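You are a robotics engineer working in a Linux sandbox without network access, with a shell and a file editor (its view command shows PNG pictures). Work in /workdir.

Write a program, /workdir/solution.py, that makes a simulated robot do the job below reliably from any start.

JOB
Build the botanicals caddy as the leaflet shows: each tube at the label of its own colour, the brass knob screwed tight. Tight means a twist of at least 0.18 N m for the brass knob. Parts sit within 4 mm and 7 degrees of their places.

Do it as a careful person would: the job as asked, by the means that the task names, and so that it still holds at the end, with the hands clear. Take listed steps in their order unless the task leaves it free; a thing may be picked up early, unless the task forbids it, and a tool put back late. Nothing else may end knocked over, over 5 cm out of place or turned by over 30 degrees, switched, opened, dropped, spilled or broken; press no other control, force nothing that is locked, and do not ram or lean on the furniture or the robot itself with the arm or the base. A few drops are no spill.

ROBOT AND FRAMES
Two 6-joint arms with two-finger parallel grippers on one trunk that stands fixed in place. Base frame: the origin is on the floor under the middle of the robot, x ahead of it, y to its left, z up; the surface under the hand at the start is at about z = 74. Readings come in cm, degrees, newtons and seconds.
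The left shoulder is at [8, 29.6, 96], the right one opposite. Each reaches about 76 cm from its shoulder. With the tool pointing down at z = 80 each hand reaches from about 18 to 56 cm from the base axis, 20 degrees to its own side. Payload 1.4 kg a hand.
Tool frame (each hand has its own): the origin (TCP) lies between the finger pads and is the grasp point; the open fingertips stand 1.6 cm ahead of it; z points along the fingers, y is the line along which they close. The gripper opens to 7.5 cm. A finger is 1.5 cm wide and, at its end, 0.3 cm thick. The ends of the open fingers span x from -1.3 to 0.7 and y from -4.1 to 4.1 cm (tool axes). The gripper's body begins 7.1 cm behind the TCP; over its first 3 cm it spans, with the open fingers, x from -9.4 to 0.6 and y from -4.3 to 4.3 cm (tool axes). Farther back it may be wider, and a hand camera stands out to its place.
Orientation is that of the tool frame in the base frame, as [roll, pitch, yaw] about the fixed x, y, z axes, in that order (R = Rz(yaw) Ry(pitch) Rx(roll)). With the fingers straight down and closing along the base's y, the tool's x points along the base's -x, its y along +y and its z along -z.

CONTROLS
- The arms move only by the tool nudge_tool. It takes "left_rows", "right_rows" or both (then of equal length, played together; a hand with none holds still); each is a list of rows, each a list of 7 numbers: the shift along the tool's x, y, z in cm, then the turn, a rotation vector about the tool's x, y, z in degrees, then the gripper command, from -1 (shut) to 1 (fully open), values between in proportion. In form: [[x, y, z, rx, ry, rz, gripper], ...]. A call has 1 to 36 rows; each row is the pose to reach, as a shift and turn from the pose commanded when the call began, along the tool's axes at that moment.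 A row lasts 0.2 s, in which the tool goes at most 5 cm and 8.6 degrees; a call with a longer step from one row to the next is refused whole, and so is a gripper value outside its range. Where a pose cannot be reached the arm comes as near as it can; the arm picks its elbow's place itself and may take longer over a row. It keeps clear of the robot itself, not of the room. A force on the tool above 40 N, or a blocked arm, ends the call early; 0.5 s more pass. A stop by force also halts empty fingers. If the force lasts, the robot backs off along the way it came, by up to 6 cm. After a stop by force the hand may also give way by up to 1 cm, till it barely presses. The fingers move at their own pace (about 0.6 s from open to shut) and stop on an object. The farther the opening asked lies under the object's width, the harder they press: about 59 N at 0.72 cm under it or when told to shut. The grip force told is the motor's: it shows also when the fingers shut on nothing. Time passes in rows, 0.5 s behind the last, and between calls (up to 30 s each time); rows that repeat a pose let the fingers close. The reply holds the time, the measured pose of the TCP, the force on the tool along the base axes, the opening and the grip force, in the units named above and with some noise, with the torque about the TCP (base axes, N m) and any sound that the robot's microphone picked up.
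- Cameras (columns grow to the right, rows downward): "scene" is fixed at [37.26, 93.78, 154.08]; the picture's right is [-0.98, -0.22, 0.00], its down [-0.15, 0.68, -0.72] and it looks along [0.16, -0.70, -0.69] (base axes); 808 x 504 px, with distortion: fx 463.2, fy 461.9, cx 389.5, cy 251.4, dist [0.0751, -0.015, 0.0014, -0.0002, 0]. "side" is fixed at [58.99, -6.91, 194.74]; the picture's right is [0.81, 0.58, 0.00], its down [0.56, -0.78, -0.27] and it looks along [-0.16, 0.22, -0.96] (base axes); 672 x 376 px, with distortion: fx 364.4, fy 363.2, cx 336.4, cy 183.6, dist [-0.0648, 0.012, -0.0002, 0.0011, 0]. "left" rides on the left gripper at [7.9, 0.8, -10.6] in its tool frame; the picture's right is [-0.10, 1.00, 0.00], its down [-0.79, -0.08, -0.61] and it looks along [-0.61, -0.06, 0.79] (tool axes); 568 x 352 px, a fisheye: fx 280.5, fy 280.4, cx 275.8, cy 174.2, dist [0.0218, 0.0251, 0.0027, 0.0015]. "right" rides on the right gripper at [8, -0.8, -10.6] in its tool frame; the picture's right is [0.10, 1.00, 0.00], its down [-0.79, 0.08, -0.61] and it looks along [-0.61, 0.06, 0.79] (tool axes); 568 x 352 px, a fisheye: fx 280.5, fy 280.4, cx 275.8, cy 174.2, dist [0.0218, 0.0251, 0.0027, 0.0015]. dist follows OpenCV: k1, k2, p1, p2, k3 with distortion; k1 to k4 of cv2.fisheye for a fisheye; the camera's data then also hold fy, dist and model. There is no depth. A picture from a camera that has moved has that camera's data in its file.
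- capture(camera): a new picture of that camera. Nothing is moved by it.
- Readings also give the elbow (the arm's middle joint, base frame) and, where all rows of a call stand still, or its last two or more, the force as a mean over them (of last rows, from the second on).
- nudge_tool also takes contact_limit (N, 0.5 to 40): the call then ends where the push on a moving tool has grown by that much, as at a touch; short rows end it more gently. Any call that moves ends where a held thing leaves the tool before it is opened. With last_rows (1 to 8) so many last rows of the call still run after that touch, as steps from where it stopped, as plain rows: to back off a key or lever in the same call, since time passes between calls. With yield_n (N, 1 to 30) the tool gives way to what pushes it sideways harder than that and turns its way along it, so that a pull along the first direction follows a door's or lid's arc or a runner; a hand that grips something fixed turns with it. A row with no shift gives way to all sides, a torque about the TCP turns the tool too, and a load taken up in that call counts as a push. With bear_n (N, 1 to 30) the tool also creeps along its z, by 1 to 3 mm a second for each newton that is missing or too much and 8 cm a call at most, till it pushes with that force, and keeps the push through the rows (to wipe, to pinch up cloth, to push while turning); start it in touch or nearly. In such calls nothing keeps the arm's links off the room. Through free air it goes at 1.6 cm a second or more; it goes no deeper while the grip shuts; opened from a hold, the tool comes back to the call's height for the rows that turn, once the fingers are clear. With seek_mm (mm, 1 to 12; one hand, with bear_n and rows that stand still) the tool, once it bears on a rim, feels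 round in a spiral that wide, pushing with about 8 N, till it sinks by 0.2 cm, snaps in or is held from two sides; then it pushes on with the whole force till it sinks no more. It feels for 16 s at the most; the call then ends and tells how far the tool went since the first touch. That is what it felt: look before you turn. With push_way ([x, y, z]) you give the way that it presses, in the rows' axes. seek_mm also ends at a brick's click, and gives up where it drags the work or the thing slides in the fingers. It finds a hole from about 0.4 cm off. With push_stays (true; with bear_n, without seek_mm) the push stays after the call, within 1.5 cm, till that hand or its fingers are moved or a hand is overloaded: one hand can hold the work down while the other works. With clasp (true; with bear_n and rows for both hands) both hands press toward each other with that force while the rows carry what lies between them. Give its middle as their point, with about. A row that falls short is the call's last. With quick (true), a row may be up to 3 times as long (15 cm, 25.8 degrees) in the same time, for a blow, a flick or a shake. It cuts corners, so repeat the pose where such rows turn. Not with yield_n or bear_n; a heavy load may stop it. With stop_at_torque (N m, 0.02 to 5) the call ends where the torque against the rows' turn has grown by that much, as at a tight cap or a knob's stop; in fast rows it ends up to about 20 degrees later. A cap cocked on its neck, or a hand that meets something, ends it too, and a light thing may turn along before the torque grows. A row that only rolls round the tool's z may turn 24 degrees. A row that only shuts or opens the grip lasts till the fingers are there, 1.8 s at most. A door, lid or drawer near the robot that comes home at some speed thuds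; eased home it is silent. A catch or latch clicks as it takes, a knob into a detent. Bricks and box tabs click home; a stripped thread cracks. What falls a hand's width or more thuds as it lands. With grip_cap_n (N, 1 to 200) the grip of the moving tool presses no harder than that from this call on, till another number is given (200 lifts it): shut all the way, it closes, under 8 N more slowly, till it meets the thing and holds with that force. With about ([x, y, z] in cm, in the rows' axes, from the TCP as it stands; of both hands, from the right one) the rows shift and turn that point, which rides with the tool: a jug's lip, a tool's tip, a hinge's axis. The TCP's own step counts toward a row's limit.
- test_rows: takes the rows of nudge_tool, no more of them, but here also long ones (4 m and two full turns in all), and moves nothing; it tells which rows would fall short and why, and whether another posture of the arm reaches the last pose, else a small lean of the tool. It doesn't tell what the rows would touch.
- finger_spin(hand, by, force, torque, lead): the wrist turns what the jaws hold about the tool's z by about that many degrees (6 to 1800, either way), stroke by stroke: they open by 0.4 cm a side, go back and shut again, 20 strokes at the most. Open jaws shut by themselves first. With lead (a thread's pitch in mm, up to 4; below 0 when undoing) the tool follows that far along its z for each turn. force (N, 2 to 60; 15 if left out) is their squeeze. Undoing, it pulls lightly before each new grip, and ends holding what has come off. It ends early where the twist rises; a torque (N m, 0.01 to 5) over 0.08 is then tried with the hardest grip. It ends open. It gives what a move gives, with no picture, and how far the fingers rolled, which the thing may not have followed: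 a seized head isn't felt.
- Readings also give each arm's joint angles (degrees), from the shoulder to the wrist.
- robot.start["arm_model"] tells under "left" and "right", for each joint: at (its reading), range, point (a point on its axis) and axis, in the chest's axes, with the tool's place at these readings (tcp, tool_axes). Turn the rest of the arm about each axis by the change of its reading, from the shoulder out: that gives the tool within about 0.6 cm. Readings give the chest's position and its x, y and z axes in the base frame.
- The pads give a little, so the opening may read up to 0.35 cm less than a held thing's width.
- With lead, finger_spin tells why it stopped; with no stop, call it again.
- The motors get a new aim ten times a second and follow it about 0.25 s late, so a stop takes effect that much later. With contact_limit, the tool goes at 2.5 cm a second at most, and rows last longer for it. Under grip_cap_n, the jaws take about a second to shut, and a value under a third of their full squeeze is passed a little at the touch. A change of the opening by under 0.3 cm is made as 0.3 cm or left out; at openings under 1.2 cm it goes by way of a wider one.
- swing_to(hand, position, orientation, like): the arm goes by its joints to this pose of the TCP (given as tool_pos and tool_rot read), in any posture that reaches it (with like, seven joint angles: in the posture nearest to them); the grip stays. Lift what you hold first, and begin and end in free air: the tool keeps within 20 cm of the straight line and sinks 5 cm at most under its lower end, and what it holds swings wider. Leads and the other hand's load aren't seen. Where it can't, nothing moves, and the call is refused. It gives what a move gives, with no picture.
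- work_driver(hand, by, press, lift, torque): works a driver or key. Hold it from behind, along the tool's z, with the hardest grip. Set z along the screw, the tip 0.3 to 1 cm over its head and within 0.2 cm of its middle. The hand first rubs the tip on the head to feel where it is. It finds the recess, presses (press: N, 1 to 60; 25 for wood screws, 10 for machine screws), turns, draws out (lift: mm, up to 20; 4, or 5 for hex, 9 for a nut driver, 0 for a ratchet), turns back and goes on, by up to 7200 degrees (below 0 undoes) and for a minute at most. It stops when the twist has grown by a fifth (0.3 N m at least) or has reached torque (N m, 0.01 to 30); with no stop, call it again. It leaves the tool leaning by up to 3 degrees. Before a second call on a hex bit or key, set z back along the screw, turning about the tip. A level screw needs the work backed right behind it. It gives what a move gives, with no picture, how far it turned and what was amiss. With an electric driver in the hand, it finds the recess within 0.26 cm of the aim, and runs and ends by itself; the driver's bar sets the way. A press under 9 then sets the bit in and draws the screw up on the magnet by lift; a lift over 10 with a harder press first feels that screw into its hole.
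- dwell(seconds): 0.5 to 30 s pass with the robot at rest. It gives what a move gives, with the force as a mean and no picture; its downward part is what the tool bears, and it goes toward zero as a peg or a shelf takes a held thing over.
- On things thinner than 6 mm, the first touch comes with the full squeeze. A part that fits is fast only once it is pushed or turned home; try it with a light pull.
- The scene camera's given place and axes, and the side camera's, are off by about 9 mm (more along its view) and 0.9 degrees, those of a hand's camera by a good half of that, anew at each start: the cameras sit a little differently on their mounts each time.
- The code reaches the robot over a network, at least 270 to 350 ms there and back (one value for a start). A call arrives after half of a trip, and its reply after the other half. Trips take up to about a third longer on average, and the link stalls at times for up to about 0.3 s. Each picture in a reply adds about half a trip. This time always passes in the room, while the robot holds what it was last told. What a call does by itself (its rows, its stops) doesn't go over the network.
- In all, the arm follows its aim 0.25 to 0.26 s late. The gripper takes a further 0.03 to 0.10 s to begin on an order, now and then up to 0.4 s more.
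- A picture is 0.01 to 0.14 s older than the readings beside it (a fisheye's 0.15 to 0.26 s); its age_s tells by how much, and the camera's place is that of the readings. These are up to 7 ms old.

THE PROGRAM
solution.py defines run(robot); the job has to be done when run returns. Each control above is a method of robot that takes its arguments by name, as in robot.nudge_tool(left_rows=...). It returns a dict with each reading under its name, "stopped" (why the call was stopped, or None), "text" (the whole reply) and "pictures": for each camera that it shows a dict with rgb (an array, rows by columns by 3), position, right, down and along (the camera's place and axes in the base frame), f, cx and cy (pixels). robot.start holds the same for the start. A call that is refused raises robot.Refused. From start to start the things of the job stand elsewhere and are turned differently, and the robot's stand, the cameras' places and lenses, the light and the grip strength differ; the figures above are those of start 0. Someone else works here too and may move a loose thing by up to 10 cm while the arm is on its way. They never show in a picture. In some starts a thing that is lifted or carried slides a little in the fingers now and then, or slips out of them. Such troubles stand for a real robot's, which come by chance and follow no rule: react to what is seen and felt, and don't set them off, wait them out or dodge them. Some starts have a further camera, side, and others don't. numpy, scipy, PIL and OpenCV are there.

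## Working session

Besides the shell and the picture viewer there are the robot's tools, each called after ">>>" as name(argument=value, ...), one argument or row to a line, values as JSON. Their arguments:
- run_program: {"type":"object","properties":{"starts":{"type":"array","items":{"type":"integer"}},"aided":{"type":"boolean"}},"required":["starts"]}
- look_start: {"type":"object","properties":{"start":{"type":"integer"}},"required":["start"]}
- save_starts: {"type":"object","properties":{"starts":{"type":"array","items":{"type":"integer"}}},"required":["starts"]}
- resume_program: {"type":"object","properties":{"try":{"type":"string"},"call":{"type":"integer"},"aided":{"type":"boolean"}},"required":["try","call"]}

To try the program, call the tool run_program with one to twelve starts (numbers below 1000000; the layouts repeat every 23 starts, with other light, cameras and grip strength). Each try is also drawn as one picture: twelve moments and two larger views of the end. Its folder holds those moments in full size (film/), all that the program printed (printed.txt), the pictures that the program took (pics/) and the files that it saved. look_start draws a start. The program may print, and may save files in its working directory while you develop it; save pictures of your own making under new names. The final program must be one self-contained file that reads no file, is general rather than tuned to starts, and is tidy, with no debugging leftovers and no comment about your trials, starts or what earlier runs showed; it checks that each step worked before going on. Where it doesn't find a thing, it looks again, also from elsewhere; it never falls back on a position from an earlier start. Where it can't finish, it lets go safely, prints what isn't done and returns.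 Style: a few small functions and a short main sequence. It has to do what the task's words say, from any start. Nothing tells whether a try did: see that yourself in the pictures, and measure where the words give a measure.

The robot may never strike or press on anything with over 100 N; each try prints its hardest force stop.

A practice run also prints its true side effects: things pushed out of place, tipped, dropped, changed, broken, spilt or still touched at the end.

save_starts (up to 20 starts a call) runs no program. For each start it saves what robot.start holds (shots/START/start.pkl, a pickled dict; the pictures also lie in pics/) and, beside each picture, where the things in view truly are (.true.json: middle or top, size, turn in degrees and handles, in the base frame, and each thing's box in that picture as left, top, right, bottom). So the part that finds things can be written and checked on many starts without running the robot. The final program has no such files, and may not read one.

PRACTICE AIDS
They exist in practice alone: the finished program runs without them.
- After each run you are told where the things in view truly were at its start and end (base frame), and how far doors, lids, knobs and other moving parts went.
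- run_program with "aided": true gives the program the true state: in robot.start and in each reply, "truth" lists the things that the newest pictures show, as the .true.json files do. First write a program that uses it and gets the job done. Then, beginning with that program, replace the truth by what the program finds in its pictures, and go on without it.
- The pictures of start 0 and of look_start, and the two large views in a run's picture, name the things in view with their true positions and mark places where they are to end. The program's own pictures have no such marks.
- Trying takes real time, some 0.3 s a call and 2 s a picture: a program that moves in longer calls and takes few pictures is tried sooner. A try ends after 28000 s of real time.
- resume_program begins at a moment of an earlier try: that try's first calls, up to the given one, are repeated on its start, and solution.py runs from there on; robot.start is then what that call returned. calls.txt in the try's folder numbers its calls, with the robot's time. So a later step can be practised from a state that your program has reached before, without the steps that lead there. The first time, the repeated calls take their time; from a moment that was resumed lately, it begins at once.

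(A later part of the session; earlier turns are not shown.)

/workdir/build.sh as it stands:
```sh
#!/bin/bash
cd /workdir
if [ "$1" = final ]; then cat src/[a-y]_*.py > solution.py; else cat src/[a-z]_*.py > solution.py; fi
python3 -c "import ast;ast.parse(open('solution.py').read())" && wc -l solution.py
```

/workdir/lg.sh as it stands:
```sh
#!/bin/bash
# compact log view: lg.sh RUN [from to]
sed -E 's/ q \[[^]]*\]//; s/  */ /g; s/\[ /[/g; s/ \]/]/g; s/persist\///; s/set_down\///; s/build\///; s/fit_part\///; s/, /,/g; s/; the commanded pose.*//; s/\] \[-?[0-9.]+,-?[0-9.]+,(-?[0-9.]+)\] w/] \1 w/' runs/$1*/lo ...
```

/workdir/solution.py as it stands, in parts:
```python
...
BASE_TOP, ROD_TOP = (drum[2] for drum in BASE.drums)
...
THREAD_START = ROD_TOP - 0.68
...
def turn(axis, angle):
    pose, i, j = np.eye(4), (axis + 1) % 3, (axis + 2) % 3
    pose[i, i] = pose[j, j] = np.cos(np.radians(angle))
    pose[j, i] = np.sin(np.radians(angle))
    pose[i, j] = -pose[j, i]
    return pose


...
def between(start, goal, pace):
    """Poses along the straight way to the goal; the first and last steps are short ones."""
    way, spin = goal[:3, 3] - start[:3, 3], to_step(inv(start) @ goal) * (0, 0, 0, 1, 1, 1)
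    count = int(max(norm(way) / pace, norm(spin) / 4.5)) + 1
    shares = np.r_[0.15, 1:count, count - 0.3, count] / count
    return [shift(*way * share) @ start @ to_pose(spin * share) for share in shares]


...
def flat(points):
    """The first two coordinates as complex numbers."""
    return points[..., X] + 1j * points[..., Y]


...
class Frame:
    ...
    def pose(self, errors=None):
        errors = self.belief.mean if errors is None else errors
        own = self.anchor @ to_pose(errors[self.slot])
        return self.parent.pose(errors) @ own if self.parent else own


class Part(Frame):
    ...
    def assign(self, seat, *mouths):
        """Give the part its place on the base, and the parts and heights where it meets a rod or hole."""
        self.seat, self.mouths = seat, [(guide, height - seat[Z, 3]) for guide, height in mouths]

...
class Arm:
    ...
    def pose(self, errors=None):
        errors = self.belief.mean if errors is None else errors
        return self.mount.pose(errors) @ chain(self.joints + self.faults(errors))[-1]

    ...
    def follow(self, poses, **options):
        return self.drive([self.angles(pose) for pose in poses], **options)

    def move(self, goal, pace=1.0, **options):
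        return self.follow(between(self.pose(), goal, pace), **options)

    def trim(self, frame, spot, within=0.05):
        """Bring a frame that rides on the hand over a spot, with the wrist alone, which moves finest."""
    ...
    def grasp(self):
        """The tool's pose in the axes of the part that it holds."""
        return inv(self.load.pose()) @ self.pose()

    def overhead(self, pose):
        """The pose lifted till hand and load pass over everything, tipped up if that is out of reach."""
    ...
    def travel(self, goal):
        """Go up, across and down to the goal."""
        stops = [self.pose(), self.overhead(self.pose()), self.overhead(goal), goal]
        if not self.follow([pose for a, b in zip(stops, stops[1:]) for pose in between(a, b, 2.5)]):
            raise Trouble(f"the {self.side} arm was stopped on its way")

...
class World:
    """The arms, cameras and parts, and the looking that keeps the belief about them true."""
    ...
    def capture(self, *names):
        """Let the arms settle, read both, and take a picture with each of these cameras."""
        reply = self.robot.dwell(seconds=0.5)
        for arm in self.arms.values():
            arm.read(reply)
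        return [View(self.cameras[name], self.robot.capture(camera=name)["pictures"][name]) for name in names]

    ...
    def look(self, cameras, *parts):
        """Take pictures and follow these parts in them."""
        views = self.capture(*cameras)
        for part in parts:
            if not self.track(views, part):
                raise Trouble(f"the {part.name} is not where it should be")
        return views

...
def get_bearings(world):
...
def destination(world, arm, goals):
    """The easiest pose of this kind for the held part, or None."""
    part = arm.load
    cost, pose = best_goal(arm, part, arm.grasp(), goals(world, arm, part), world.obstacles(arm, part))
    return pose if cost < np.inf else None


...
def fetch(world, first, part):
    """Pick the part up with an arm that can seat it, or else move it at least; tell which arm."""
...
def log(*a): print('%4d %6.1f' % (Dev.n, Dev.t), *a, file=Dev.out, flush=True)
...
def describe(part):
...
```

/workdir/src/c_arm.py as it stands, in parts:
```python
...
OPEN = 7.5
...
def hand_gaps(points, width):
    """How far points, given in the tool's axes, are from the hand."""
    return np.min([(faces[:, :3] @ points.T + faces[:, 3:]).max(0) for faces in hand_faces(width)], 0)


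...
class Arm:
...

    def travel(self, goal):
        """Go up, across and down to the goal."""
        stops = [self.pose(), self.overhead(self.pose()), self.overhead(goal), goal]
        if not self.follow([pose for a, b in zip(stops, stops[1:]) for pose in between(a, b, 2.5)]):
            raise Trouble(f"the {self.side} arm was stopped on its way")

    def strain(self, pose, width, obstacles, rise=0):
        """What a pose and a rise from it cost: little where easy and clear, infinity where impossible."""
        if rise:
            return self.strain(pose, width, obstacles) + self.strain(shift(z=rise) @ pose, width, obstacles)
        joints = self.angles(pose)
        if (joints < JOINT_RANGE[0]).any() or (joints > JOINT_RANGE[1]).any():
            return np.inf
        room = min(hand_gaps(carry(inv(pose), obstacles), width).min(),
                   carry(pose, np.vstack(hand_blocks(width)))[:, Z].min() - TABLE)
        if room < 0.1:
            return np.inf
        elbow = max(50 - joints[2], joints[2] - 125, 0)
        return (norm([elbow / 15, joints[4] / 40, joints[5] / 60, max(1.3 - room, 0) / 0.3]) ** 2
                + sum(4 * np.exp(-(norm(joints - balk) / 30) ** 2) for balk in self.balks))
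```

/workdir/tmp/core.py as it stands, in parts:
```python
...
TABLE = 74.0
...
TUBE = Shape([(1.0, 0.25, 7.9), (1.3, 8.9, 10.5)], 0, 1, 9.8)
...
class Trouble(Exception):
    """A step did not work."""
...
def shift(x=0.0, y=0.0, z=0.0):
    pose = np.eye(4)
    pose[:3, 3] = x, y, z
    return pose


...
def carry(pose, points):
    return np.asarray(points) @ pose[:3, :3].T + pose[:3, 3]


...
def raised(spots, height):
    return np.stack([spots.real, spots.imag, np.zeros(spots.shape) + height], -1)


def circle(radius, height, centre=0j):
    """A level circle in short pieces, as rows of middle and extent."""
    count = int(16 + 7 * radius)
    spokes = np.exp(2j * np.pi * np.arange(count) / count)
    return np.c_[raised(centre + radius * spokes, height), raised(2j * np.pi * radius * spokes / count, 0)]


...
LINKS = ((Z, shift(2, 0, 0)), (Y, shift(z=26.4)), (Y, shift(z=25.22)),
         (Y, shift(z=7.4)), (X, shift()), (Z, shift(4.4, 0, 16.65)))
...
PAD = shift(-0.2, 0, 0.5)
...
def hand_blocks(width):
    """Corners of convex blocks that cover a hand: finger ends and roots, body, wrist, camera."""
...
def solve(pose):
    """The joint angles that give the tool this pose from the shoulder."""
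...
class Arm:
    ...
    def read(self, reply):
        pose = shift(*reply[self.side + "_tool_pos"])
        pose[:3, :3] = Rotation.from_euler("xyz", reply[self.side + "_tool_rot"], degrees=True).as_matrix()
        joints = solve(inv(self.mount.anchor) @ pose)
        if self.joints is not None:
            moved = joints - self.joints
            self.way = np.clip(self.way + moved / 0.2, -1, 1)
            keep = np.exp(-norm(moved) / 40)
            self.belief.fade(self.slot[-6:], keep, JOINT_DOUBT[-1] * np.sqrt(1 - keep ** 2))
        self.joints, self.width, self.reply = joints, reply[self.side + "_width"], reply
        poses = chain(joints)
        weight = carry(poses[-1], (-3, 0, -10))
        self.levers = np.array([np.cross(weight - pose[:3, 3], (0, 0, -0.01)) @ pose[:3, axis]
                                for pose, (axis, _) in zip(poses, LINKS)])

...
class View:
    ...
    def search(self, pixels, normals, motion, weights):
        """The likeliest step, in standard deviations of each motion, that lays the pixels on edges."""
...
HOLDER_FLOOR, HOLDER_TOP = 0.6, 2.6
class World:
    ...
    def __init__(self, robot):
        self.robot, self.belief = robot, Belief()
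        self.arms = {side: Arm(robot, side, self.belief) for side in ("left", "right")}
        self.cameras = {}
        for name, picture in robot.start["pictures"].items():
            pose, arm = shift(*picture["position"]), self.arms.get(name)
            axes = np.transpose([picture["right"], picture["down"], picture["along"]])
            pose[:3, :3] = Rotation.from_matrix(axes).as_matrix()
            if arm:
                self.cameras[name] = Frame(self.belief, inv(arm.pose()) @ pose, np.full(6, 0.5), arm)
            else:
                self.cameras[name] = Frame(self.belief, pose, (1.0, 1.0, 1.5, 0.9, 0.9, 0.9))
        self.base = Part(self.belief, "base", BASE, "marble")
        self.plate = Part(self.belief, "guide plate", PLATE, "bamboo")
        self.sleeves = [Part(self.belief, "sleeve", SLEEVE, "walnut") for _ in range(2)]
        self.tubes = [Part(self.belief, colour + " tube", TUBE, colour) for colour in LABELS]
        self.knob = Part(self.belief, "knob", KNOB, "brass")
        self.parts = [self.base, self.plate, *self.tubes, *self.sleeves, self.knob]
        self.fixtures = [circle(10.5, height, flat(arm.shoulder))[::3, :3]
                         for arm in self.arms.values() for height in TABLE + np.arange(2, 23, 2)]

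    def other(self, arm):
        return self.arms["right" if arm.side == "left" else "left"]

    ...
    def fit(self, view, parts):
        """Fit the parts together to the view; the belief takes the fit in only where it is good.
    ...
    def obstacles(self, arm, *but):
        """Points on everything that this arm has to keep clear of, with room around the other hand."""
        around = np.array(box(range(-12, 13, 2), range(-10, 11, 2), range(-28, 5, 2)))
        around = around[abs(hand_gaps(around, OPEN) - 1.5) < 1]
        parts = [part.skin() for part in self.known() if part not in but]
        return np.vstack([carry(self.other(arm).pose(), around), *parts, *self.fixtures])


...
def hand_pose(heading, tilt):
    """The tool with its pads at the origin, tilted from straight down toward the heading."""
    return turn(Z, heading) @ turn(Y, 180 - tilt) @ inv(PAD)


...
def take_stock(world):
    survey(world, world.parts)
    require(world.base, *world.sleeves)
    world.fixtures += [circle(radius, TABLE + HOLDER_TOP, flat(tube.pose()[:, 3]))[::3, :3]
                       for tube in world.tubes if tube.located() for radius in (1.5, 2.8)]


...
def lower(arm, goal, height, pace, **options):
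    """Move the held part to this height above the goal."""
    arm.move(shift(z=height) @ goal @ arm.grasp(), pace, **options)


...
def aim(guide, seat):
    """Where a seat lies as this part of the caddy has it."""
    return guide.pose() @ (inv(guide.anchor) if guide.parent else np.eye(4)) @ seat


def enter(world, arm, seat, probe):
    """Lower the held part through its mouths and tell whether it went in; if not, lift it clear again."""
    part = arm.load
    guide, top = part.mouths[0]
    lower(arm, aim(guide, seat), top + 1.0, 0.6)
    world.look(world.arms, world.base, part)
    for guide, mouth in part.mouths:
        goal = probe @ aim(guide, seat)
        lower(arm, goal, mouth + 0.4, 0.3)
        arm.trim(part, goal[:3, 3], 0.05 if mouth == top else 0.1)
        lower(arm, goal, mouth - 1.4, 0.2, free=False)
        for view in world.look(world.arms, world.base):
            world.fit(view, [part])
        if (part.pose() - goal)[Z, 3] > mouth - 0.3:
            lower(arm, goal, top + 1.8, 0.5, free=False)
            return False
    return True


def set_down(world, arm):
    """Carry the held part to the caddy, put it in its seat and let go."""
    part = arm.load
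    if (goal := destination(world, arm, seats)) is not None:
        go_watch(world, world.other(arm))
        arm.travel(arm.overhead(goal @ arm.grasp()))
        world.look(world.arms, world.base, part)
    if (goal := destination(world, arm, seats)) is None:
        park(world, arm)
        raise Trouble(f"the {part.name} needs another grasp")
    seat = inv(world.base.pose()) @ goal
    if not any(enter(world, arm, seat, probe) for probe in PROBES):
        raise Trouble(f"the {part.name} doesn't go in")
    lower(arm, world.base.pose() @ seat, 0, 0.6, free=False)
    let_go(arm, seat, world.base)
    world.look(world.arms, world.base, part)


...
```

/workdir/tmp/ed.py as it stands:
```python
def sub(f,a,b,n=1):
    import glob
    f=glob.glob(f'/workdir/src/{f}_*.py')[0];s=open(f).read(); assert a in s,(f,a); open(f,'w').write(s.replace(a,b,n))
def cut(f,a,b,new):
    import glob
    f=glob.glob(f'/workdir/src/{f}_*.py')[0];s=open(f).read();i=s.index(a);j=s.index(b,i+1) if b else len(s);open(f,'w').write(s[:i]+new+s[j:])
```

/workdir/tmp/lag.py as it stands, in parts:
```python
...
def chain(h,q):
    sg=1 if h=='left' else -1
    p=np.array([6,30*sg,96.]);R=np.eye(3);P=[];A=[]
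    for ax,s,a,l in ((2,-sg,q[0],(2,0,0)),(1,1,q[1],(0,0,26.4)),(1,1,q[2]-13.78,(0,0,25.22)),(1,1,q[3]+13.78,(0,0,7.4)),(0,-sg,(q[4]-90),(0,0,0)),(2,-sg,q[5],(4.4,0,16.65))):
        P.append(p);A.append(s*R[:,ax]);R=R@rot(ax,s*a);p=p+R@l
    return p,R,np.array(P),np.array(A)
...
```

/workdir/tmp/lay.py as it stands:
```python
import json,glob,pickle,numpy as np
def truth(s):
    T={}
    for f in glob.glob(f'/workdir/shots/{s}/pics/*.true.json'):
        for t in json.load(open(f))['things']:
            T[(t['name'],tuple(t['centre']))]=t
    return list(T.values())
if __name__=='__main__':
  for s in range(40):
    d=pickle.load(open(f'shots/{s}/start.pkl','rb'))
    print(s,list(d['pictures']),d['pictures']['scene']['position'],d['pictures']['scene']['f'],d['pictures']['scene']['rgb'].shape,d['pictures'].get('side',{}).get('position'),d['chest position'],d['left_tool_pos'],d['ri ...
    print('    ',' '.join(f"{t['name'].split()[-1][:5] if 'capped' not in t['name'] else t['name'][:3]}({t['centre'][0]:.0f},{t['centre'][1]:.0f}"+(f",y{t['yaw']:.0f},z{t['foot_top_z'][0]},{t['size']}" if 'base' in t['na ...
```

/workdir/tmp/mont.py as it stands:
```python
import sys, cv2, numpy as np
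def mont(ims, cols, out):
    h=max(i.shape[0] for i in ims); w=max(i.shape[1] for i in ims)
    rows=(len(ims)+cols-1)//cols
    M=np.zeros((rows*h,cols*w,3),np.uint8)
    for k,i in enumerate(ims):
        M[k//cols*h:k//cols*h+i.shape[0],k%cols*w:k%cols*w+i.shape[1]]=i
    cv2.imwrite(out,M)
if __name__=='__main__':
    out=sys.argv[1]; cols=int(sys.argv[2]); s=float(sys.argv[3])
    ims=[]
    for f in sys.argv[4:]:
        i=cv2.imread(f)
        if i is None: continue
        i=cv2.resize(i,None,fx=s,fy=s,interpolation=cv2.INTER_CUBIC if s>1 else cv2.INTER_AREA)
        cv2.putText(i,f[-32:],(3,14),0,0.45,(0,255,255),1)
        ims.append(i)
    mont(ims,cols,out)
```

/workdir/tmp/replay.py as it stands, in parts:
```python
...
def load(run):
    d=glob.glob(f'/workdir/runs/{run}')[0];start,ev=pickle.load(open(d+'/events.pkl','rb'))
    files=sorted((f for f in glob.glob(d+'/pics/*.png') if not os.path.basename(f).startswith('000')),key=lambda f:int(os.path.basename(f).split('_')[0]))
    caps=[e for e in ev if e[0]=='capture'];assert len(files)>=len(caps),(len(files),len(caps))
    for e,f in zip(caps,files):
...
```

```bash
cd /workdir; ./build.sh; cd tmp; python3 lag.py; cat > k1.py <<'E'
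from off import *
K=np.array([80,80,80,10,10,10.])
for d,tilt,z in ((66,55,91),(66,55,94),(55,45,91),(48,35,91),(66,55,92),(40,30,91)):
    P=shift(d,0,z-96)@hand_pose(0,tilt);q=solve(P);ps=chain(q);tip=carry(P@PAD,(0,0,0))-(0,0,2.6)
    J=np.array([np.cross(p[:3,a],tip-p[:3,3])/100 for p,(a,_) in zip(ps,LINKS)]).T
    C=J/K@J.T*100
    print(d,tilt,q.round(),'cm/N',C[0,0].round(2),C[1,1].round(2),C[2,2].round(2),'coupling',(C[0,2]/C[2,2]).round(2))
E
python3 k1.py
```

```text
1354 solution.py
2 [-24.   5. 102.  74.  90. -25.] [array([-0.3 , -0.01]), array([ 0.29, -0.04]), array([-0.37, -0.36]), array([ 4.12, -2.07]), array([ 0.19, -0.03]), array([ 0.28, -0.02])]
3 [-24.   5. 102.  73.  90. -24.] [array([-0.49, -0.06]), array([0.36, 0.11]), array([-0.98, -0.08]), array([ 6.03, -0.41]), array([0.81, 0.13]), array([-0.8 , -0.08])]
66 55 [ 0. 54. 43. 28. -0.  0.] cm/N 0.48 0.93 1.05 coupling 0.51
66 55 [ 0. 53. 38. 34. -0.  0.] cm/N 0.46 0.93 1.06 coupling 0.48
55 45 [ 0. 33. 73. 29. -0.  0.] cm/N 0.64 0.78 0.75 coupling 0.7
48 35 [ 0. 25. 80. 40. -0.  0.] cm/N 0.76 0.69 0.53 coupling 0.85
66 55 [ 0. 53. 42. 30. -0.  0.] cm/N 0.47 0.93 1.05 coupling 0.5
40 30 [ 0. 12. 96. 43. -0.  0.] cm/N 0.82 0.61 0.39 coupling 1.02
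```

```bash
cd /workdir/tmp; cat > k2.py <<'E'
from off import *
import re
D=[]
for r in sorted(glob.glob('../runs/01[2567]*/ops.pkl')):
    s,ops=pickle.load(open(r,'rb'));M={}
    for o in ops:
        if o[0]=='read': M[str(o[2][o[1]+'_force'])+' '+str(o[2][o[1]+'_moment'])]=o
    for l in open(r.replace('ops.pkl','log.txt')):
        m=re.search(r'^ *(\d+).*lower.* miss \[(.*?)\] q \[(.*?)\] F (.*) w',l)
        if not m or m[4] not in M or ('017' in r and int(m[1])>200): continue
        miss,dq=np.fromstring(m[2],sep=' '),np.fromstring(m[3],sep=' ');_,h,o=M[m[4]]
        if o[h+'_force'][2]<0: continue
        P=shift(*np.subtract(o[h+'_tool_pos'],(6,30 if h=='left' else -30,96)));P[:3,:3]=Rotation.from_euler('xyz',o[h+'_tool_rot'],degrees=True).as_matrix()
        ps=chain(solve(P));tau=[np.cross(p[:3,a],P[:3,3]-p[:3,3])@o[h+'_force']/100+p[:3,a]@o[h+'_moment'] for p,(a,_) in zip(ps,LINKS)]
        u=P[:2,3]/norm(P[:2,3])
        D.append(np.r_[-dq,tau,miss[2],miss[:2]@u,o[h+'_force'][2],np.dot(o[h+'_force'][:2],u),norm(P[:2,3]),np.degrees(np.arccos(-P[2,2]))])
D=np.array(D);print(len(D))
for j in range(6): print(j,'K Nm/rad',(np.polyfit(D[:,j],D[:,6+j],1)*(57.3,1)).round(2),'r',np.corrcoef(D[:,j],D[:,6+j])[0,1].round(2))
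print(D[D[:,12]>1.3][:,[1,2,3,7,8,9,12,13,14,15,16,17]][:30])
E
python3 k2.py
```

```text
765
0 K Nm/rad [-52.46   0.01] r -0.25
1 K Nm/rad [-82.51  -0.73] r -0.65
2 K Nm/rad [-28.66  -0.52] r -0.3
3 K Nm/rad [-5.1  -0.18] r -0.11
4 K Nm/rad [-4.82 -0.01] r -0.16
5 K Nm/rad [-2.99  0.01] r -0.14
[[  1.1    0.7   -1.    -3.11  -1.92  -0.52   1.31   0.19   5.8   -0.02  60.96  46.33]
 [  0.4    1.3    0.    -2.47  -1.78  -0.67   1.36   0.62   4.3    0.81  61.73  49.63]
 [  1.1    0.6   -1.    -2.18  -0.85   0.04   1.31   0.17   4.6   -2.38  61.32  49.72]
 [  1.1    1.    -2.    -3.7   -2.07  -0.43   1.33   0.06   7.2   -1.02  61.51  49.33]
 [  0.8    1.5   -1.9   -3.17  -1.63  -0.16   1.36   0.09   6.3   -1.82  61.49  49.94]
 [  1.3    0.7   -1.7   -2.3   -0.12   0.64   1.31   0.02   5.5   -6.3   61.45  50.3 ]
 [  0.8    1.    -0.6   -1.     0.16   0.5    1.31   0.4    2.6   -3.74  61.04  47.8 ]
 [  0.7    1.3   -1.1   -2.73  -2.08  -0.78   1.31   0.37   4.8    2.02  61.41  47.7 ]
 [  2.3    2.5   -2.7   -2.44   0.27   1.37   3.57   0.3    5.2  -10.92  66.29  55.53]
 [  0.6    0.7    1.2   -1.46  -0.93  -0.26   1.34   0.77   2.8   -0.15  59.83  50.66]
 [  0.8    0.2    1.    -0.16   0.2    0.2    1.37   0.4    0.5   -1.53  66.58  66.  ]
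 [  0.6    0.4    1.    -0.74  -0.42  -0.15   1.43   0.44   1.3   -0.36  66.59  71.  ]
 [  3.1    1.2   -2.9   -5.12  -1.32   1.2    3.29  -0.13  10.9   -9.45  59.1   39.08]
 [  1.1    0.1   -0.    -2.18  -0.91   0.     1.32   0.15   3.8   -2.98  65.89  53.23]
 [  2.4   -0.6    1.4   -2.84  -0.95   0.19   2.73   0.52   5.1   -5.26  66.27  55.33]
 [  0.9    0.8   -1.    -2.6   -0.91  -0.04   1.33   0.17   4.9   -4.15  65.61  63.2 ]
 [  2.4    0.4   -1.    -3.78  -0.94   0.1    2.64   0.21   7.2   -8.15  65.69  64.4 ]
 [  0.7    0.3    0.9   -1.22  -0.56  -0.19   1.32   0.37   2.2   -1.28  65.98  71.1 ]
 [  0.6    0.1    1.7   -1.2   -0.65  -0.26   1.37   0.47   2.1   -0.75  66.    71.7 ]
 [  2.6   -0.2   -0.    -3.31  -0.27   0.08   2.72   0.23   6.5  -10.01  65.78  71.8 ]]
```

```bash
cd /workdir; cat > tmp/x_stir.py <<'E'

def _run(robot):
    world = World(robot); left, right = world.arms.values(); arm = left
    get_bearings(world)
    part = world.knob; part.assign(shift(z=THREAD_START), (world.base, ROD_TOP))
    fetch(world, arm, part); goal = destination(world, arm, seats)
    arm.travel(arm.overhead(goal @ arm.grasp())); world.look(world.arms, world.base, part)
    seat = inv(world.base.pose()) @ destination(world, arm, seats); top = part.mouths[0][1]
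    res = {}
    for rep in range(15):
        r = (0, 0.15, 0.3)[rep % 3]
        for method in ('draw', 'taps', 'slant'):
            lower(arm, world.base.pose() @ seat, top + 1.0, 0.6)
            world.look(world.arms, world.base, part)
            g0 = world.base.pose() @ seat; goal = shift(*r * turn(Z, 72 * (rep // 3) + 20)[:3, X]) @ g0
            lower(arm, goal, top + 0.4, 0.3); arm.trim(part, goal[:3, 3], 0.05)
            u = flat(goal[:3, 3] - arm.shoulder); u /= abs(u)
            at = lambda s, z: shift(s.real, s.imag, top + z) @ goal @ arm.grasp()
            off = lambda: (part.pose() - goal)[:3, 3]
            Zs = []
            def note():
                d = (part.pose() - g0)[:3, 3]; w = flat(d) / u; Zs.append((w.real, w.imag, d[2])); return d[2] < top - 0.45
            if method == 'slant':
                arm.follow(between(arm.pose(), at(0j, -0.3), 0.2) + between(at(0j, -0.3), at(-0.6 * u, -1.4), 0.2), free=False)
            else: lower(arm, goal, top - 1.4, 0.2, free=False)
            if not note():
                if method == 'draw':
                    t = np.arange(1, 25) / 24; b = -0.7 * u - 1.5 * flat(off())
                    arm.follow([at(s, -1.4) for s in b * t + 0.2 * np.sin(np.pi * t) * np.exp(6j * np.pi * t)], free=False); note()
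                else:
                    b = -0.6 * u
                    for k in range(3):
                        b -= flat(off()) * (k > 0 or method == 'slant')
                        arm.move(at(b, -1.4), 0.2, free=False)
                        if note(): break
            world.capture('right')
            log('RESULT', r, rep, method, *np.round(Zs, 2), describe(part).split('|')[1])
            res.setdefault((method, r), []).append('>'.join('%.1f' % z[2] for z in Zs))
            lower(arm, goal, top + 1.8, 0.5, free=False)
    for k in sorted(res, key=str): print(k, *res[k])
E
./build.sh; cat tmp/x_stir.py >> solution.py
```

```text
1354 solution.py
```

>>> run_program(
  starts=[102],
  aided=true,
)

```text
start 102: the program ran to its end; ended at 1031 s after 633 calls; force stops 0; side effects: bc knob is still touched; picture: runs/018_start102/film.png
truly, at the start (base frame, cm): marble caddy base middle [63.0, -3.4, 81.1], turned -179.0 degrees; walnut sleeve middle [33.0, 34.0, 76.1], turned -118.0 degrees; walnut sleeve middle [52.1, 41.4, 76.1], turned 126.0 degrees; bamboo guide plate middle [51.5, 21.8, 75.2], turned -103.0 degrees; blue-capped pea flower tube middle [36.6, -22.4, 79.8], turned -96.0 degrees; red-capped hibiscus tube middle [59.6, -24.1, 79.8], turned -139.0 degrees; yellow-capped chamomile tube middle [34.8, -17.1, 79.8], turned -78.0 degrees; purple-capped lavender tube middle [62.7, -19.4, 79.8], turned -121.0 degrees; green-capped mint tube middle [33.0, -11.8, 79.8], turned -60.0 degrees; pink-capped rose tube middle [38.4, -27.7, 79.8], turned -51.0 degrees; orange-capped calendula tube middle [56.5, -28.7, 79.8], turned -94.0 degrees; brass knob middle [68.2, 20.8, 75.8], turned -75.0 degrees; bamboo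 tube holder middle [35.7, -19.7, 75.3], turned -71.0 degrees; bamboo tube holder middle [59.6, -24.1, 75.3], turned -123.0 degrees
truly, at the end (base frame, cm): marble caddy base middle [60.1, -2.8, 81.1], turned 171.0 degrees; walnut sleeve middle [33.0, 34.0, 76.1], turned -118.0 degrees; walnut sleeve middle [52.1, 41.4, 76.1], turned 126.0 degrees; bamboo guide plate middle [51.5, 21.8, 75.2], turned -103.0 degrees; blue-capped pea flower tube middle [36.6, -22.4, 79.8], turned -96.0 degrees; red-capped hibiscus tube middle [59.6, -24.1, 79.8], turned -139.0 degrees; yellow-capped chamomile tube middle [34.8, -17.1, 79.8], turned -78.0 degrees; purple-capped lavender tube middle [62.7, -19.4, 79.8], turned -121.0 degrees; green-capped mint tube middle [33.0, -11.8, 79.8], turned -60.0 degrees; pink-capped rose tube middle [38.4, -27.7, 79.8], turned -51.0 degrees; orange-capped calendula tube middle [56.5, -28.7, 79.8], turned -94.0 degrees; brass knob middle [60.2, -3.0, 91.3], turned -94.0 degrees; bamboo tube holder middle [59.6, -24.1, 75.3], turned -123.0 degrees; bamboo tube holder middle [35.7, -19.7, 75.3], turned -71.0 degrees; leaflet middle [84.9, 3.8, 87.3], turned -90.0 degrees
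('draw', 0) 0.5>0.1 0.4>0.1 -0.0 0.0 0.5>0.1
('draw', 0.15) 0.5>0.1 0.3>0.0 0.0 0.5>0.6 0.4>0.1
('draw', 0.3) -0.0 0.4>0.1 0.0 0.7>0.6 0.7>0.3
('slant', 0) 0.6>0.5>0.5>0.4 0.6>0.5>0.0 0.1 0.5>0.5>0.5>0.5 0.1
('slant', 0.15) 0.0 0.1 0.1 0.1 0.6>0.5>0.6>0.5
('slant', 0.3) 0.7>0.7>0.6>0.6 0.6>0.1 0.5>0.3>0.3>0.3 0.8>0.7>0.5>0.4 0.2
('taps', 0) 0.0 0.4>0.5>0.4>0.2 -0.0 0.5>0.2 0.0
('taps', 0.15) 0.1 -0.1 -0.0 0.5>0.6>0.5>0.4 0.7>0.7>0.4>0.0
('taps', 0.3) -0.0 0.4>0.1 -0.0 0.5>0.6>0.5>0.5 0.7>0.8>0.5>0.0
```

```bash
cd /workdir; ./lg.sh 018_start102 | grep -E 'RESULT|!!' | cut -d' ' -f4- | sort -k4,4 -k2,2 -s | cut -c1-150
```

```text
RESULT 0 0 draw [0.19 -0.05 0.49] [0.1 0.05 0.1] err [0.13 0.13 0.09] tt 0
RESULT 0 3 draw [0.09 0.01 0.43] [-0.14 0.04 0.12] err [0.05 0.14 0.02] tt 6
RESULT 0 6 draw [0.01 -0.06 -0.02] err [-0.03 0.04 -0.] tt 0
RESULT 0 9 draw [-0.01 0.01 0.01] err [-0.01 0.12 0.01] tt 0
RESULT 0 12 draw [0.1 -0.02 0.51] [0.05 -0. 0.11] err [-0.01 0. 0.1] tt 0
RESULT 0.15 1 draw [0.15 0.05 0.46] [0.07 0.03 0.1] err [0.03 0.02 0.11] tt 0
RESULT 0.15 4 draw [-0.06 0.04 0.29] [-0.04 0.03 0.05] err [-0.08 0.08 0.03] tt 0
RESULT 0.15 7 draw [-0.03 -0.01 0.02] err [-0.05 0.11 0.01] tt 0
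RESULT 0.15 10 draw [0.02 -0.1 0.52] [0. -0.1 0.57] err [-0.12 0.04 0.06] tt 3
RESULT 0.15 13 draw [0.12 -0.06 0.43] [-0. -0.01 0.06] err [-0.05 0.02 0.05] tt 0
RESULT 0.3 2 draw [-0.02 0.07 -0.] err [0.01 0.05 0.01] tt 0
RESULT 0.3 5 draw [0.06 0.06 0.45] [0.05 -0.05 0.1] err [-0.06 0.08 0.09] tt 0
RESULT 0.3 8 draw [-0.02 -0.02 0.02] err [-0.04 0.1 0.03] tt 0
RESULT 0.3 11 draw [0.66 -0.21 0.68] [-0.32 -0.12 0.6] err [-0.15 0.01 0.06] tt 4
RESULT 0.3 14 draw [1.1 -0.13 0.7] [-0.22 -0.03 0.34] err [-0.1 0.06 0.13] tt 7
RESULT 0 0 slant [0.07 -0.01 0.65] [0.05 0.01 0.48] [0.04 -0.01 0.47] [0.02 0.02 0.45] err [-0.12 0.14 -0.04] tt 3
RESULT 0 3 slant [-0.1 0.06 0.57] [-0.1 0.01 0.45] [-0.04 0.01 0.04] err [-0.07 0.15 0.03] tt 0
RESULT 0 6 slant [0.06 0.01 0.12] err [-0.01 0.09 0.09] tt 0
RESULT 0 9 slant [0. 0.03 0.55] [-0. -0. 0.46] [-0. -0.02 0.46] [-0. -0.01 0.45] err [-0.16 0.03 -0.04] tt 3
RESULT 0 12 slant [-0.03 -0.02 0.07] err [-0.06 0.03 0.06] tt 0
RESULT 0.15 1 slant [0.1 0.04 0.01] err [0.06 0.01 0.02] tt 0
RESULT 0.15 4 slant [0.03 0.07 0.13] err [0.01 0.17 0.12] tt 0
RESULT 0.15 7 slant [0. -0.03 0.1] err [-0.07 0.11 0.09] tt 0
RESULT 0.15 10 slant [-0.1 -0.03 0.07] err [-0.14 0.04 0.06] tt 2
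RESULT 0.15 13 slant [0.1 -0.05 0.61] [0.05 -0.03 0.48] [0.09 -0.04 0.55] [0.08 -0.04 0.5] err [0.01 0.05 -0.09] tt 3
RESULT 0.3 2 slant [0.46 0.41 0.71] [0.18 0.3 0.66] [0.14 0.3 0.56] [0.16 0.28 0.61] err [0.01 0.09 -0.09] tt 5
RESULT 0.3 5 slant [0. 0.22 0.57] [-0. 0.2 0.08] err [0.02 0.23 -0.03] tt 2
RESULT 0.3 8 slant [-0.09 -0.09 0.49] [-0.15 -0.08 0.26] [-0.15 -0.08 0.29] [-0.14 -0.08 0.3] err [-0.07 0.07 0.08] tt 5
RESULT 0.3 11 slant [0.39 -0.29 0.75] [0.14 -0.29 0.72] [-0.1 -0.26 0.55] [-0.13 -0.23 0.42] err [-0.11 -0.08 -0.09] tt 3
RESULT 0.3 14 slant [-0.07 -0.01 0.18] err [0.03 0.02 0.01] tt 0
RESULT 0 0 taps [-0. -0.05 0.01] err [-0.01 0.06 0.02] tt 0
RESULT 0 3 taps [0.05 -0.03 0.45] [0.01 -0.04 0.53] [-0.05 -0.02 0.38] [-0.23 0.01 0.2] err [-0.12 0.16 -0.02] tt 2
RESULT 0 6 taps [-0.06 0.01 -0.01] err [-0.06 0.14 -0.] tt 0
RESULT 0 9 taps [0.09 -0.06 0.54] [-0.16 -0.09 0.18] err [-0.2 0.05 0.14] tt 3
RESULT 0 12 taps [0.02 0. 0.01] err [0.01 0.1 0.02] tt 0
RESULT 0.15 1 taps [-0.08 0.03 0.08] err [-0.05 0.07 0.07] tt 0
RESULT 0.15 4 taps [-0.08 0.08 -0.11] err [-0.06 0.18 -0.08] tt 0
RESULT 0.15 7 taps [-0.05 -0.01 -0.01] err [-0.07 0.13 -0.02] tt 0
RESULT 0.15 10 taps [-0. -0.21 0.52] [-0.03 -0.21 0.57] [-0.02 -0.11 0.48] [-0.05 -0.07 0.41] err [-0.12 -0.01 -0.11] tt 3
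RESULT 0.15 13 taps [0.95 -0.07 0.66] [0.46 -0.07 0.72] [-0.13 -0.03 0.35] [0.03 -0.01 0.04] err [-0.03 0. 0.02] tt 0
RESULT 0.3 2 taps [0.02 -0.01 -0.02] err [0.02 -0.03 -0.03] tt 0
RESULT 0.3 5 taps [0.09 0.08 0.4] [0.12 -0. 0.06] err [0.03 0.08 0.07] tt 0
RESULT 0.3 8 taps [-0.03 0.01 -0.01] err [-0.04 0.13 -0.01] tt 0
RESULT 0.3 11 taps [0.04 -0.32 0.51] [0.04 -0.3 0.61] [0.02 -0.23 0.49] [-0.03 -0.25 0.47] err [-0.12 -0.06 -0.05] tt 2
RESULT 0.3 14 taps [0.91 -0.1 0.67] [0.67 -0.12 0.77] [-0.13 -0.12 0.51] [0.06 -0.07 0.01] err [-0.01 -0.06 0.] tt 0
```

```bash
cd /workdir/tmp; python3 - <<'E'
from ed import *
cut('f','def enter(world','def set_down','''def caught(part, goal, mouth):
    return (part.pose() - goal)[Z, 3] > mouth - 0.45


def stir(arm, goal, height):
    """Work a part that has caught on the rod's end back inward, since a blocked push slides it outward."""
    outward, time = flat(goal[:3, 3] - arm.shoulder), np.linspace(0, 1, 25)[1:]
    pull = -0.6 * outward / abs(outward) - flat((arm.load.pose() - goal)[:, 3])
    spots = pull * time + 0.25 * np.sin(np.pi * time) * np.exp(6j * np.pi * time)
    arm.follow([shift(*spot) @ goal @ arm.grasp() for spot in raised(spots, height)], free=False)


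def enter(world, arm, seat, probe):
    """Lower the held part through its mouths and tell whether it went in; if not, lift it clear again."""
    part = arm.load
    guide, top = part.mouths[0]
    lower(arm, aim(guide, seat), top + 1.0, 0.6)
    world.look(world.arms, world.base, part)
    for guide, mouth in part.mouths:
        goal = probe @ aim(guide, seat)
        lower(arm, goal, mouth + 0.4, 0.3)
        arm.trim(part, goal[:3, 3], 0.05 if mouth == top else 0.1)
        lower(arm, goal, mouth - 1.4, 0.2, free=False)
        if part.shape is not TUBE and caught(part, goal, mouth):
            stir(arm, goal, mouth - 1.4)
        for view in world.look(world.arms, world.base):
            world.fit(view, [part])
        if caught(part, goal, mouth):
            lower(arm, goal, top + 1.8, 0.5, free=False)
            return False
    return True


''')
E
cat > b1.py <<'E'
from off import *
import re
for r in ('016_start114','012_start114'):
    s,ops=pickle.load(open(f'../runs/{r}/ops.pkl','rb'));M={}
    for o in ops:
        if o[0]=='read': M[str(o[2][o[1]+'_force'])+' '+str(o[2][o[1]+'_moment'])]=o
    L=open(f'../runs/{r}/log.txt').read().split('\n')
    for l,nx in zip(L,L[1:]):
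        m=re.search(r'^ *(\d+).* F (.*) w',l)
        if not m or m[2] not in M: continue
        _,h,o=M[m[2]]
        P=shift(*np.subtract(o[h+'_tool_pos'],(6,30 if h=='left' else -30,96)));P[:3,:3]=Rotation.from_euler('xyz',o[h+'_tool_rot'],degrees=True).as_matrix()
        c=carry(P,np.vstack(hand_blocks(4.5)));d=abs(flat(c));cam=carry(P,(8,.8,-10.6));q=solve(P)
        if d.min()<12.6 and ('lookout' not in l or int(m[1])<5) or 'body' in nx: print(r[:3],m[1],'BLOCK' if 'body' in nx else 'ok   ',q.round(),'min r %.1f'%d.min(),'cam',cam.round(1),'r %.1f'%abs(flat(cam)),'w4',chain(q)[3][:3,3].round(1),'w5',chain(q)[4][:3,3].round(1))
E
python3 b1.py; cat ../runs/013_start114/printed.txt | head -30
```

```text
016 1 ok    [  5. -13. 103.  79.   3.  16.] min r 10.0 cam [12.   4.8 10.2] r 13.0 w4 [21.   1.7 26. ] w5 [22.5  1.8 18.8]
016 2 ok    [ -5. -13. 103.  79.  -4. -17.] min r 10.1 cam [11.7 -3.4 10.3] r 12.2 w4 [21.  -1.8 26. ] w5 [22.5 -2.  18.8]
016 105 BLOCK [-37.  -1. 131.  50. -38. -86.] min r 15.5 cam [ 11.5 -16.4  -9.6] r 20.0 w4 [ 16.6 -12.7  10.1] w5 [ 16.5 -12.7   2.7]
016 108 BLOCK [-37.  -1. 131.  50. -38. -86.] min r 15.5 cam [ 11.5 -16.4  -9.6] r 20.0 w4 [ 16.6 -12.7  10.1] w5 [ 16.5 -12.7   2.7]
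016 123 BLOCK [-18. -29. 127.  57.  -6.   1.] min r 7.1 cam [ 8.7 -1.1  2.3] r 8.8 w4 [13.6 -4.5 19.5] w5 [16.5 -5.5 12.8]
016 243 ok    [ -2. -17. 129.  30.  -5. -11.] min r 12.1 cam [16.1 -1.5 -2.5] r 16.1 w4 [17.6 -0.5 15.8] w5 [22.1 -0.7  9.9]
012 1 ok    [  5. -14. 103.  79.   3.  16.] min r 10.0 cam [12.   4.8 10.3] r 12.9 w4 [20.9  1.7 26.1] w5 [22.4  1.8 18.8]
012 2 ok    [ -5. -13. 102.  79.  -4. -17.] min r 10.2 cam [11.8 -3.5 10.3] r 12.3 w4 [21.1 -1.9 26. ] w5 [22.6 -2.  18.7]
012 100 BLOCK [-37.  -2. 132.  50. -37. -86.] min r 15.2 cam [ 11.4 -16.2  -9.6] r 19.8 w4 [ 16.4 -12.3  10.1] w5 [ 16.4 -12.3   2.7]
012 102 BLOCK [-37.  -2. 132.  50. -37. -86.] min r 15.2 cam [ 11.4 -16.2  -9.6] r 19.8 w4 [ 16.4 -12.3  10.1] w5 [ 16.4 -12.3   2.7]
012 103 BLOCK [-37.  -2. 132.  50. -37. -86.] min r 15.2 cam [ 11.4 -16.2  -9.6] r 19.8 w4 [ 16.4 -12.3  10.1] w5 [ 16.4 -12.3   2.7]
012 104 BLOCK [-37.  -2. 132.  50. -37. -86.] min r 15.2 cam [ 11.4 -16.2  -9.6] r 19.8 w4 [ 16.4 -12.3  10.1] w5 [ 16.4 -12.3   2.7]
012 105 BLOCK [-37.  -2. 132.  50. -37. -86.] min r 15.2 cam [ 11.4 -16.2  -9.6] r 19.8 w4 [ 16.4 -12.3  10. ] w5 [ 16.4 -12.3   2.6]
012 106 BLOCK [-37.  -2. 132.  50. -37. -86.] min r 15.2 cam [ 11.4 -16.2  -9.6] r 19.8 w4 [ 16.4 -12.3  10. ] w5 [ 16.4 -12.3   2.6]
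012 118 BLOCK [-37.  -1. 131.  51. -37. -86.] min r 15.2 cam [ 11.3 -16.   -9.6] r 19.6 w4 [ 16.8 -12.5  10. ] w5 [ 16.6 -12.3   2.6]
012 120 BLOCK [-37.  -1. 131.  51. -37. -86.] min r 15.2 cam [ 11.3 -16.   -9.6] r 19.6 w4 [ 16.8 -12.4  10. ] w5 [ 16.6 -12.3   2.6]
012 121 BLOCK [-36.  -1. 131.  51. -37. -86.] min r 15.2 cam [ 11.3 -16.   -9.6] r 19.6 w4 [ 16.8 -12.4  10. ] w5 [ 16.6 -12.3   2.6]
012 122 BLOCK [-36.  -1. 131.  51. -37. -86.] min r 15.2 cam [ 11.3 -16.   -9.6] r 19.6 w4 [ 16.8 -12.4  10. ] w5 [ 16.6 -12.3   2.6]
012 123 BLOCK [-36.  -1. 131.  51. -37. -86.] min r 15.2 cam [ 11.3 -16.   -9.6] r 19.6 w4 [ 16.8 -12.4  10. ] w5 [ 16.6 -12.3   2.6]
012 124 BLOCK [-36.  -1. 131.  51. -37. -86.] min r 15.1 cam [ 11.3 -16.   -9.6] r 19.5 w4 [ 16.8 -12.4  10. ] w5 [ 16.6 -12.3   2.6]
012 136 BLOCK [-36.  -1. 132.  51. -37. -86.] min r 14.8 cam [ 11.1 -15.6  -9.6] r 19.2 w4 [ 16.6 -12.1  10. ] w5 [ 16.4 -12.    2.6]
012 138 BLOCK [-36.  -1. 132.  51. -37. -86.] min r 14.8 cam [ 11.1 -15.6  -9.6] r 19.2 w4 [ 16.6 -12.1  10. ] w5 [ 16.4 -12.    2.6]
012 139 BLOCK [-36.  -1. 132.  51. -38. -86.] min r 14.9 cam [ 11.2 -15.6  -9.6] r 19.2 w4 [ 16.6 -12.1  10. ] w5 [ 16.4 -12.    2.6]
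012 140 BLOCK [-36.  -1. 132.  51. -38. -86.] min r 14.9 cam [ 11.2 -15.6  -9.6] r 19.2 w4 [ 16.6 -12.1  10. ] w5 [ 16.4 -12.    2.6]
012 141 BLOCK [-36.  -1. 132.  51. -38. -86.] min r 14.9 cam [ 11.2 -15.6  -9.6] r 19.2 w4 [ 16.6 -12.1  10. ] w5 [ 16.4 -12.    2.6]
012 142 BLOCK [-36.  -1. 132.  51. -38. -86.] min r 14.9 cam [ 11.2 -15.6  -9.6] r 19.2 w4 [ 16.6 -12.1  10. ] w5 [ 16.4 -12.    2.6]
012 154 BLOCK [-36.  -0. 131.  51. -37. -85.] min r 15.2 cam [ 11.3 -16.   -9.6] r 19.6 w4 [ 16.9 -12.4  10. ] w5 [ 16.7 -12.3   2.6]
012 156 BLOCK [-36.  -0. 131.  51. -37. -85.] min r 15.2 cam [ 11.3 -15.9  -9.6] r 19.5 w4 [ 16.9 -12.4  10. ] w5 [ 16.7 -12.2   2.6]
012 157 BLOCK [-36.  -0. 131.  51. -37. -85.] min r 15.2 cam [ 11.3 -15.9  -9.6] r 19.5 w4 [ 16.9 -12.4   9.9] w5 [ 16.7 -12.2   2.6]
012 158 BLOCK [-36.  -0. 131.  51. -37. -85.] min r 15.1 cam [ 11.3 -15.9  -9.6] r 19.5 w4 [ 16.8 -12.4   9.9] w5 [ 16.7 -12.2   2.6]
012 159 BLOCK [-36.  -0. 131.  51. -37. -85.] min r 15.1 cam [ 11.3 -15.9  -9.6] r 19.5 w4 [ 16.8 -12.4   9.9] w5 [ 16.7 -12.2   2.6]
012 160 BLOCK [-36.  -0. 131.  51. -37. -85.] min r 15.1 cam [ 11.3 -15.9  -9.7] r 19.5 w4 [ 16.8 -12.3   9.9] w5 [ 16.7 -12.2   2.5]
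012 172 BLOCK [-37.  -1. 131.  53. -37. -87.] min r 14.8 cam [ 11.  -15.9  -9.5] r 19.4 w4 [ 16.7 -12.5  10.1] w5 [ 16.4 -12.3   2.7]
012 174 BLOCK [-37.  -1. 131.  53. -37. -87.] min r 14.8 cam [ 11.  -15.9  -9.6] r 19.4 w4 [ 16.7 -12.5  10. ] w5 [ 16.4 -12.3   2.7]
012 176 BLOCK [-37.  -1. 131.  51. -39. -87.] min r 15.4 cam [ 11.8 -16.   -9.8] r 19.8 w4 [ 16.7 -12.5  10. ] w5 [ 16.6 -12.4   2.6]
012 177 BLOCK [-37.  -1. 131.  51. -39. -87.] min r 15.4 cam [ 11.8 -16.   -9.8] r 19.8 w4 [ 16.7 -12.5  10. ] w5 [ 16.6 -12.4   2.6]
012 178 BLOCK [-37.  -1. 131.  51. -39. -87.] min r 15.4 cam [ 11.8 -16.   -9.8] r 19.8 w4 [ 16.7 -12.5  10. ] w5 [ 16.6 -12.4   2.6]
012 190 BLOCK [-35.  -1. 131.  52. -37. -85.] min r 14.8 cam [ 11.2 -15.4  -9.6] r 19.0 w4 [ 16.9 -12.   10. ] w5 [ 16.7 -11.8   2.6]
012 192 BLOCK [-35.  -1. 131.  52. -37. -85.] min r 14.8 cam [ 11.2 -15.4  -9.6] r 19.0 w4 [ 16.9 -12.   10. ] w5 [ 16.7 -11.8   2.6]
012 194 BLOCK [-35.  -1. 132.  50. -40. -85.] min r 15.1 cam [ 11.7 -15.2  -9.9] r 19.2 w4 [ 16.9 -12.    9.9] w5 [ 16.8 -11.9   2.5]
012 195 BLOCK [-35.  -1. 132.  50. -40. -85.] min r 15.1 cam [ 11.7 -15.2  -9.9] r 19.2 w4 [ 16.9 -12.    9.9] w5 [ 16.8 -11.9   2.5]
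012 196 BLOCK [-35.  -1. 132.  50. -40. -85.] min r 15.1 cam [ 11.7 -15.2  -9.9] r 19.2 w4 [ 16.9 -12.    9.9] w5 [ 16.8 -11.9   2.5]
012 206 BLOCK [-38.  -1. 131.  52. -37. -87.] min r 15.0 cam [ 11.  -16.3  -9.4] r 19.6 w4 [ 16.4 -12.7  10.2] w5 [ 16.2 -12.5   2.8]
012 216 BLOCK [-38.  -1. 131.  53. -37. -87.] min r 15.0 cam [ 10.9 -16.2  -9.3] r 19.6 w4 [ 16.6 -12.8  10.3] w5 [ 16.3 -12.6   2.9]
012 218 BLOCK [-38.  -1. 131.  53. -37. -87.] min r 15.0 cam [ 10.9 -16.2  -9.3] r 19.5 w4 [ 16.6 -12.8  10.3] w5 [ 16.3 -12.6   2.9]
012 219 BLOCK [-38.  -1. 131.  53. -37. -87.] min r 15.0 cam [ 10.9 -16.2  -9.3] r 19.5 w4 [ 16.6 -12.8  10.2] w5 [ 16.3 -12.6   2.9]
012 220 BLOCK [-38.  -1. 131.  53. -37. -87.] min r 15.0 cam [ 10.9 -16.2  -9.3] r 19.5 w4 [ 16.6 -12.8  10.2] w5 [ 16.3 -12.6   2.9]
012 222 BLOCK [-37.  -1. 131.  51. -39. -87.] min r 15.3 cam [ 11.4 -16.   -9.7] r 19.7 w4 [ 16.6 -12.7  10.2] w5 [ 16.4 -12.6   2.8]
```

```bash
cd /workdir/tmp; grep -n 'def stir\|def standoff' ../src/*.py; python3 - <<'E'
from ed import *
if 'def standoff' not in open('/workdir/src/c_arm.py').read():
    cut('c','    def travel(self','    def strain','''    def standoff(self, pose):
        """How far the hand in this pose is from the robot's shoulder and from the beam under it."""
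        corners = carry(pose, np.vstack(hand_blocks(OPEN))) - self.shoulder
        return min(abs(flat(corners)).min() - 8.5, np.maximum(corners[:, X] - 11.3, corners[:, Z] + 10).min())

    def travel(self, goal):
        """Go up, across and down to the goal."""
        stops = [self.pose(), self.overhead(self.pose()), self.overhead(goal), goal]
        poses = [pose for a, b in zip(stops, stops[1:]) for pose in between(a, b, 2.5)]
        if not self.follow([shift(x=max(-self.standoff(pose), 0)) @ pose for pose in poses]):
            raise Trouble(f"the {self.side} arm was stopped on its way")

''')
    sub('c','''        room = min(hand_gaps(carry(inv(pose), obstacles), width).min(),
''','''        room = min(hand_gaps(carry(inv(pose), obstacles), width).min(), self.standoff(pose),
''')
    cut('e','        self.fixtures = [circle(10.5','\n    def other','        self.holders = []  # points on the holders that the tubes come in\n')
    sub('e','*self.fixtures','*self.holders')
    sub('f','''    world.fixtures += [circle(radius, TABLE + HOLDER_TOP, flat(tube.pose()[:, 3]))[::3, :3]
                       for tube''','''    world.holders = [circle(radius, TABLE + HOLDER_TOP, flat(tube.pose()[:, 3]))[::3, :3]
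                     for tube''')
E
export OMP_NUM_THREADS=1; timeout 500 python3 t4.py 22 10 9 5 20 3
```

```text
../src/f_job.py:249:def stir(arm, goal, height):
22 up:1/50 gu:5/50 sl:8/40 gr:1/40 pu:1/40 pi:2/35 ye:0/30 or:0/35 re:0/35 bl:0/30 kn:3/40 sw 55/110 7s
10 up:1/55 gu:8/50 sl:9/55 or:11/60 pi:17/65 bl:6/55 re:0/45 gr:5/50 pu:0/40 ye:0/35 kn:4/55 sw 65/80 14s
 9 up:1/50 gu:5/40 sl:0/35 re:9/55 bl:6/50 ye:6/50 or:0/45 pu:0/45 pi:0/35 gr:0/35 kn:0/35 sw 40/110 8s
 5 up:4/45 gu:4/25 sl:0/25 gr:2/40 pi:6/35 pu:1/40 or:0/35 ye:0/35 bl:0/30 re:0/35 kn:0/40 sw 20/110 6s
20 up:1/50 gu:5/50 sl:1/25 gr:7/45 pi:7/50 pu:3/45 or:0/40 ye:1/35 bl:0/30 re:0/35 kn:0/35 sw 25/110 9s
 3 up:1/50 gu:5/40 sl:0/45 bl:10/60 re:9/50 ye:2/45 or:1/45 pu:0/40 pi:0/35 gr:0/35 kn:0/45 sw 60/110 9s
```

```bash
cd /workdir; ./build.sh; echo "DROP = dict(tube=.25, knob=.7, sleeve=.5, plate=.4)" >> solution.py
```

```text
1373 solution.py
```

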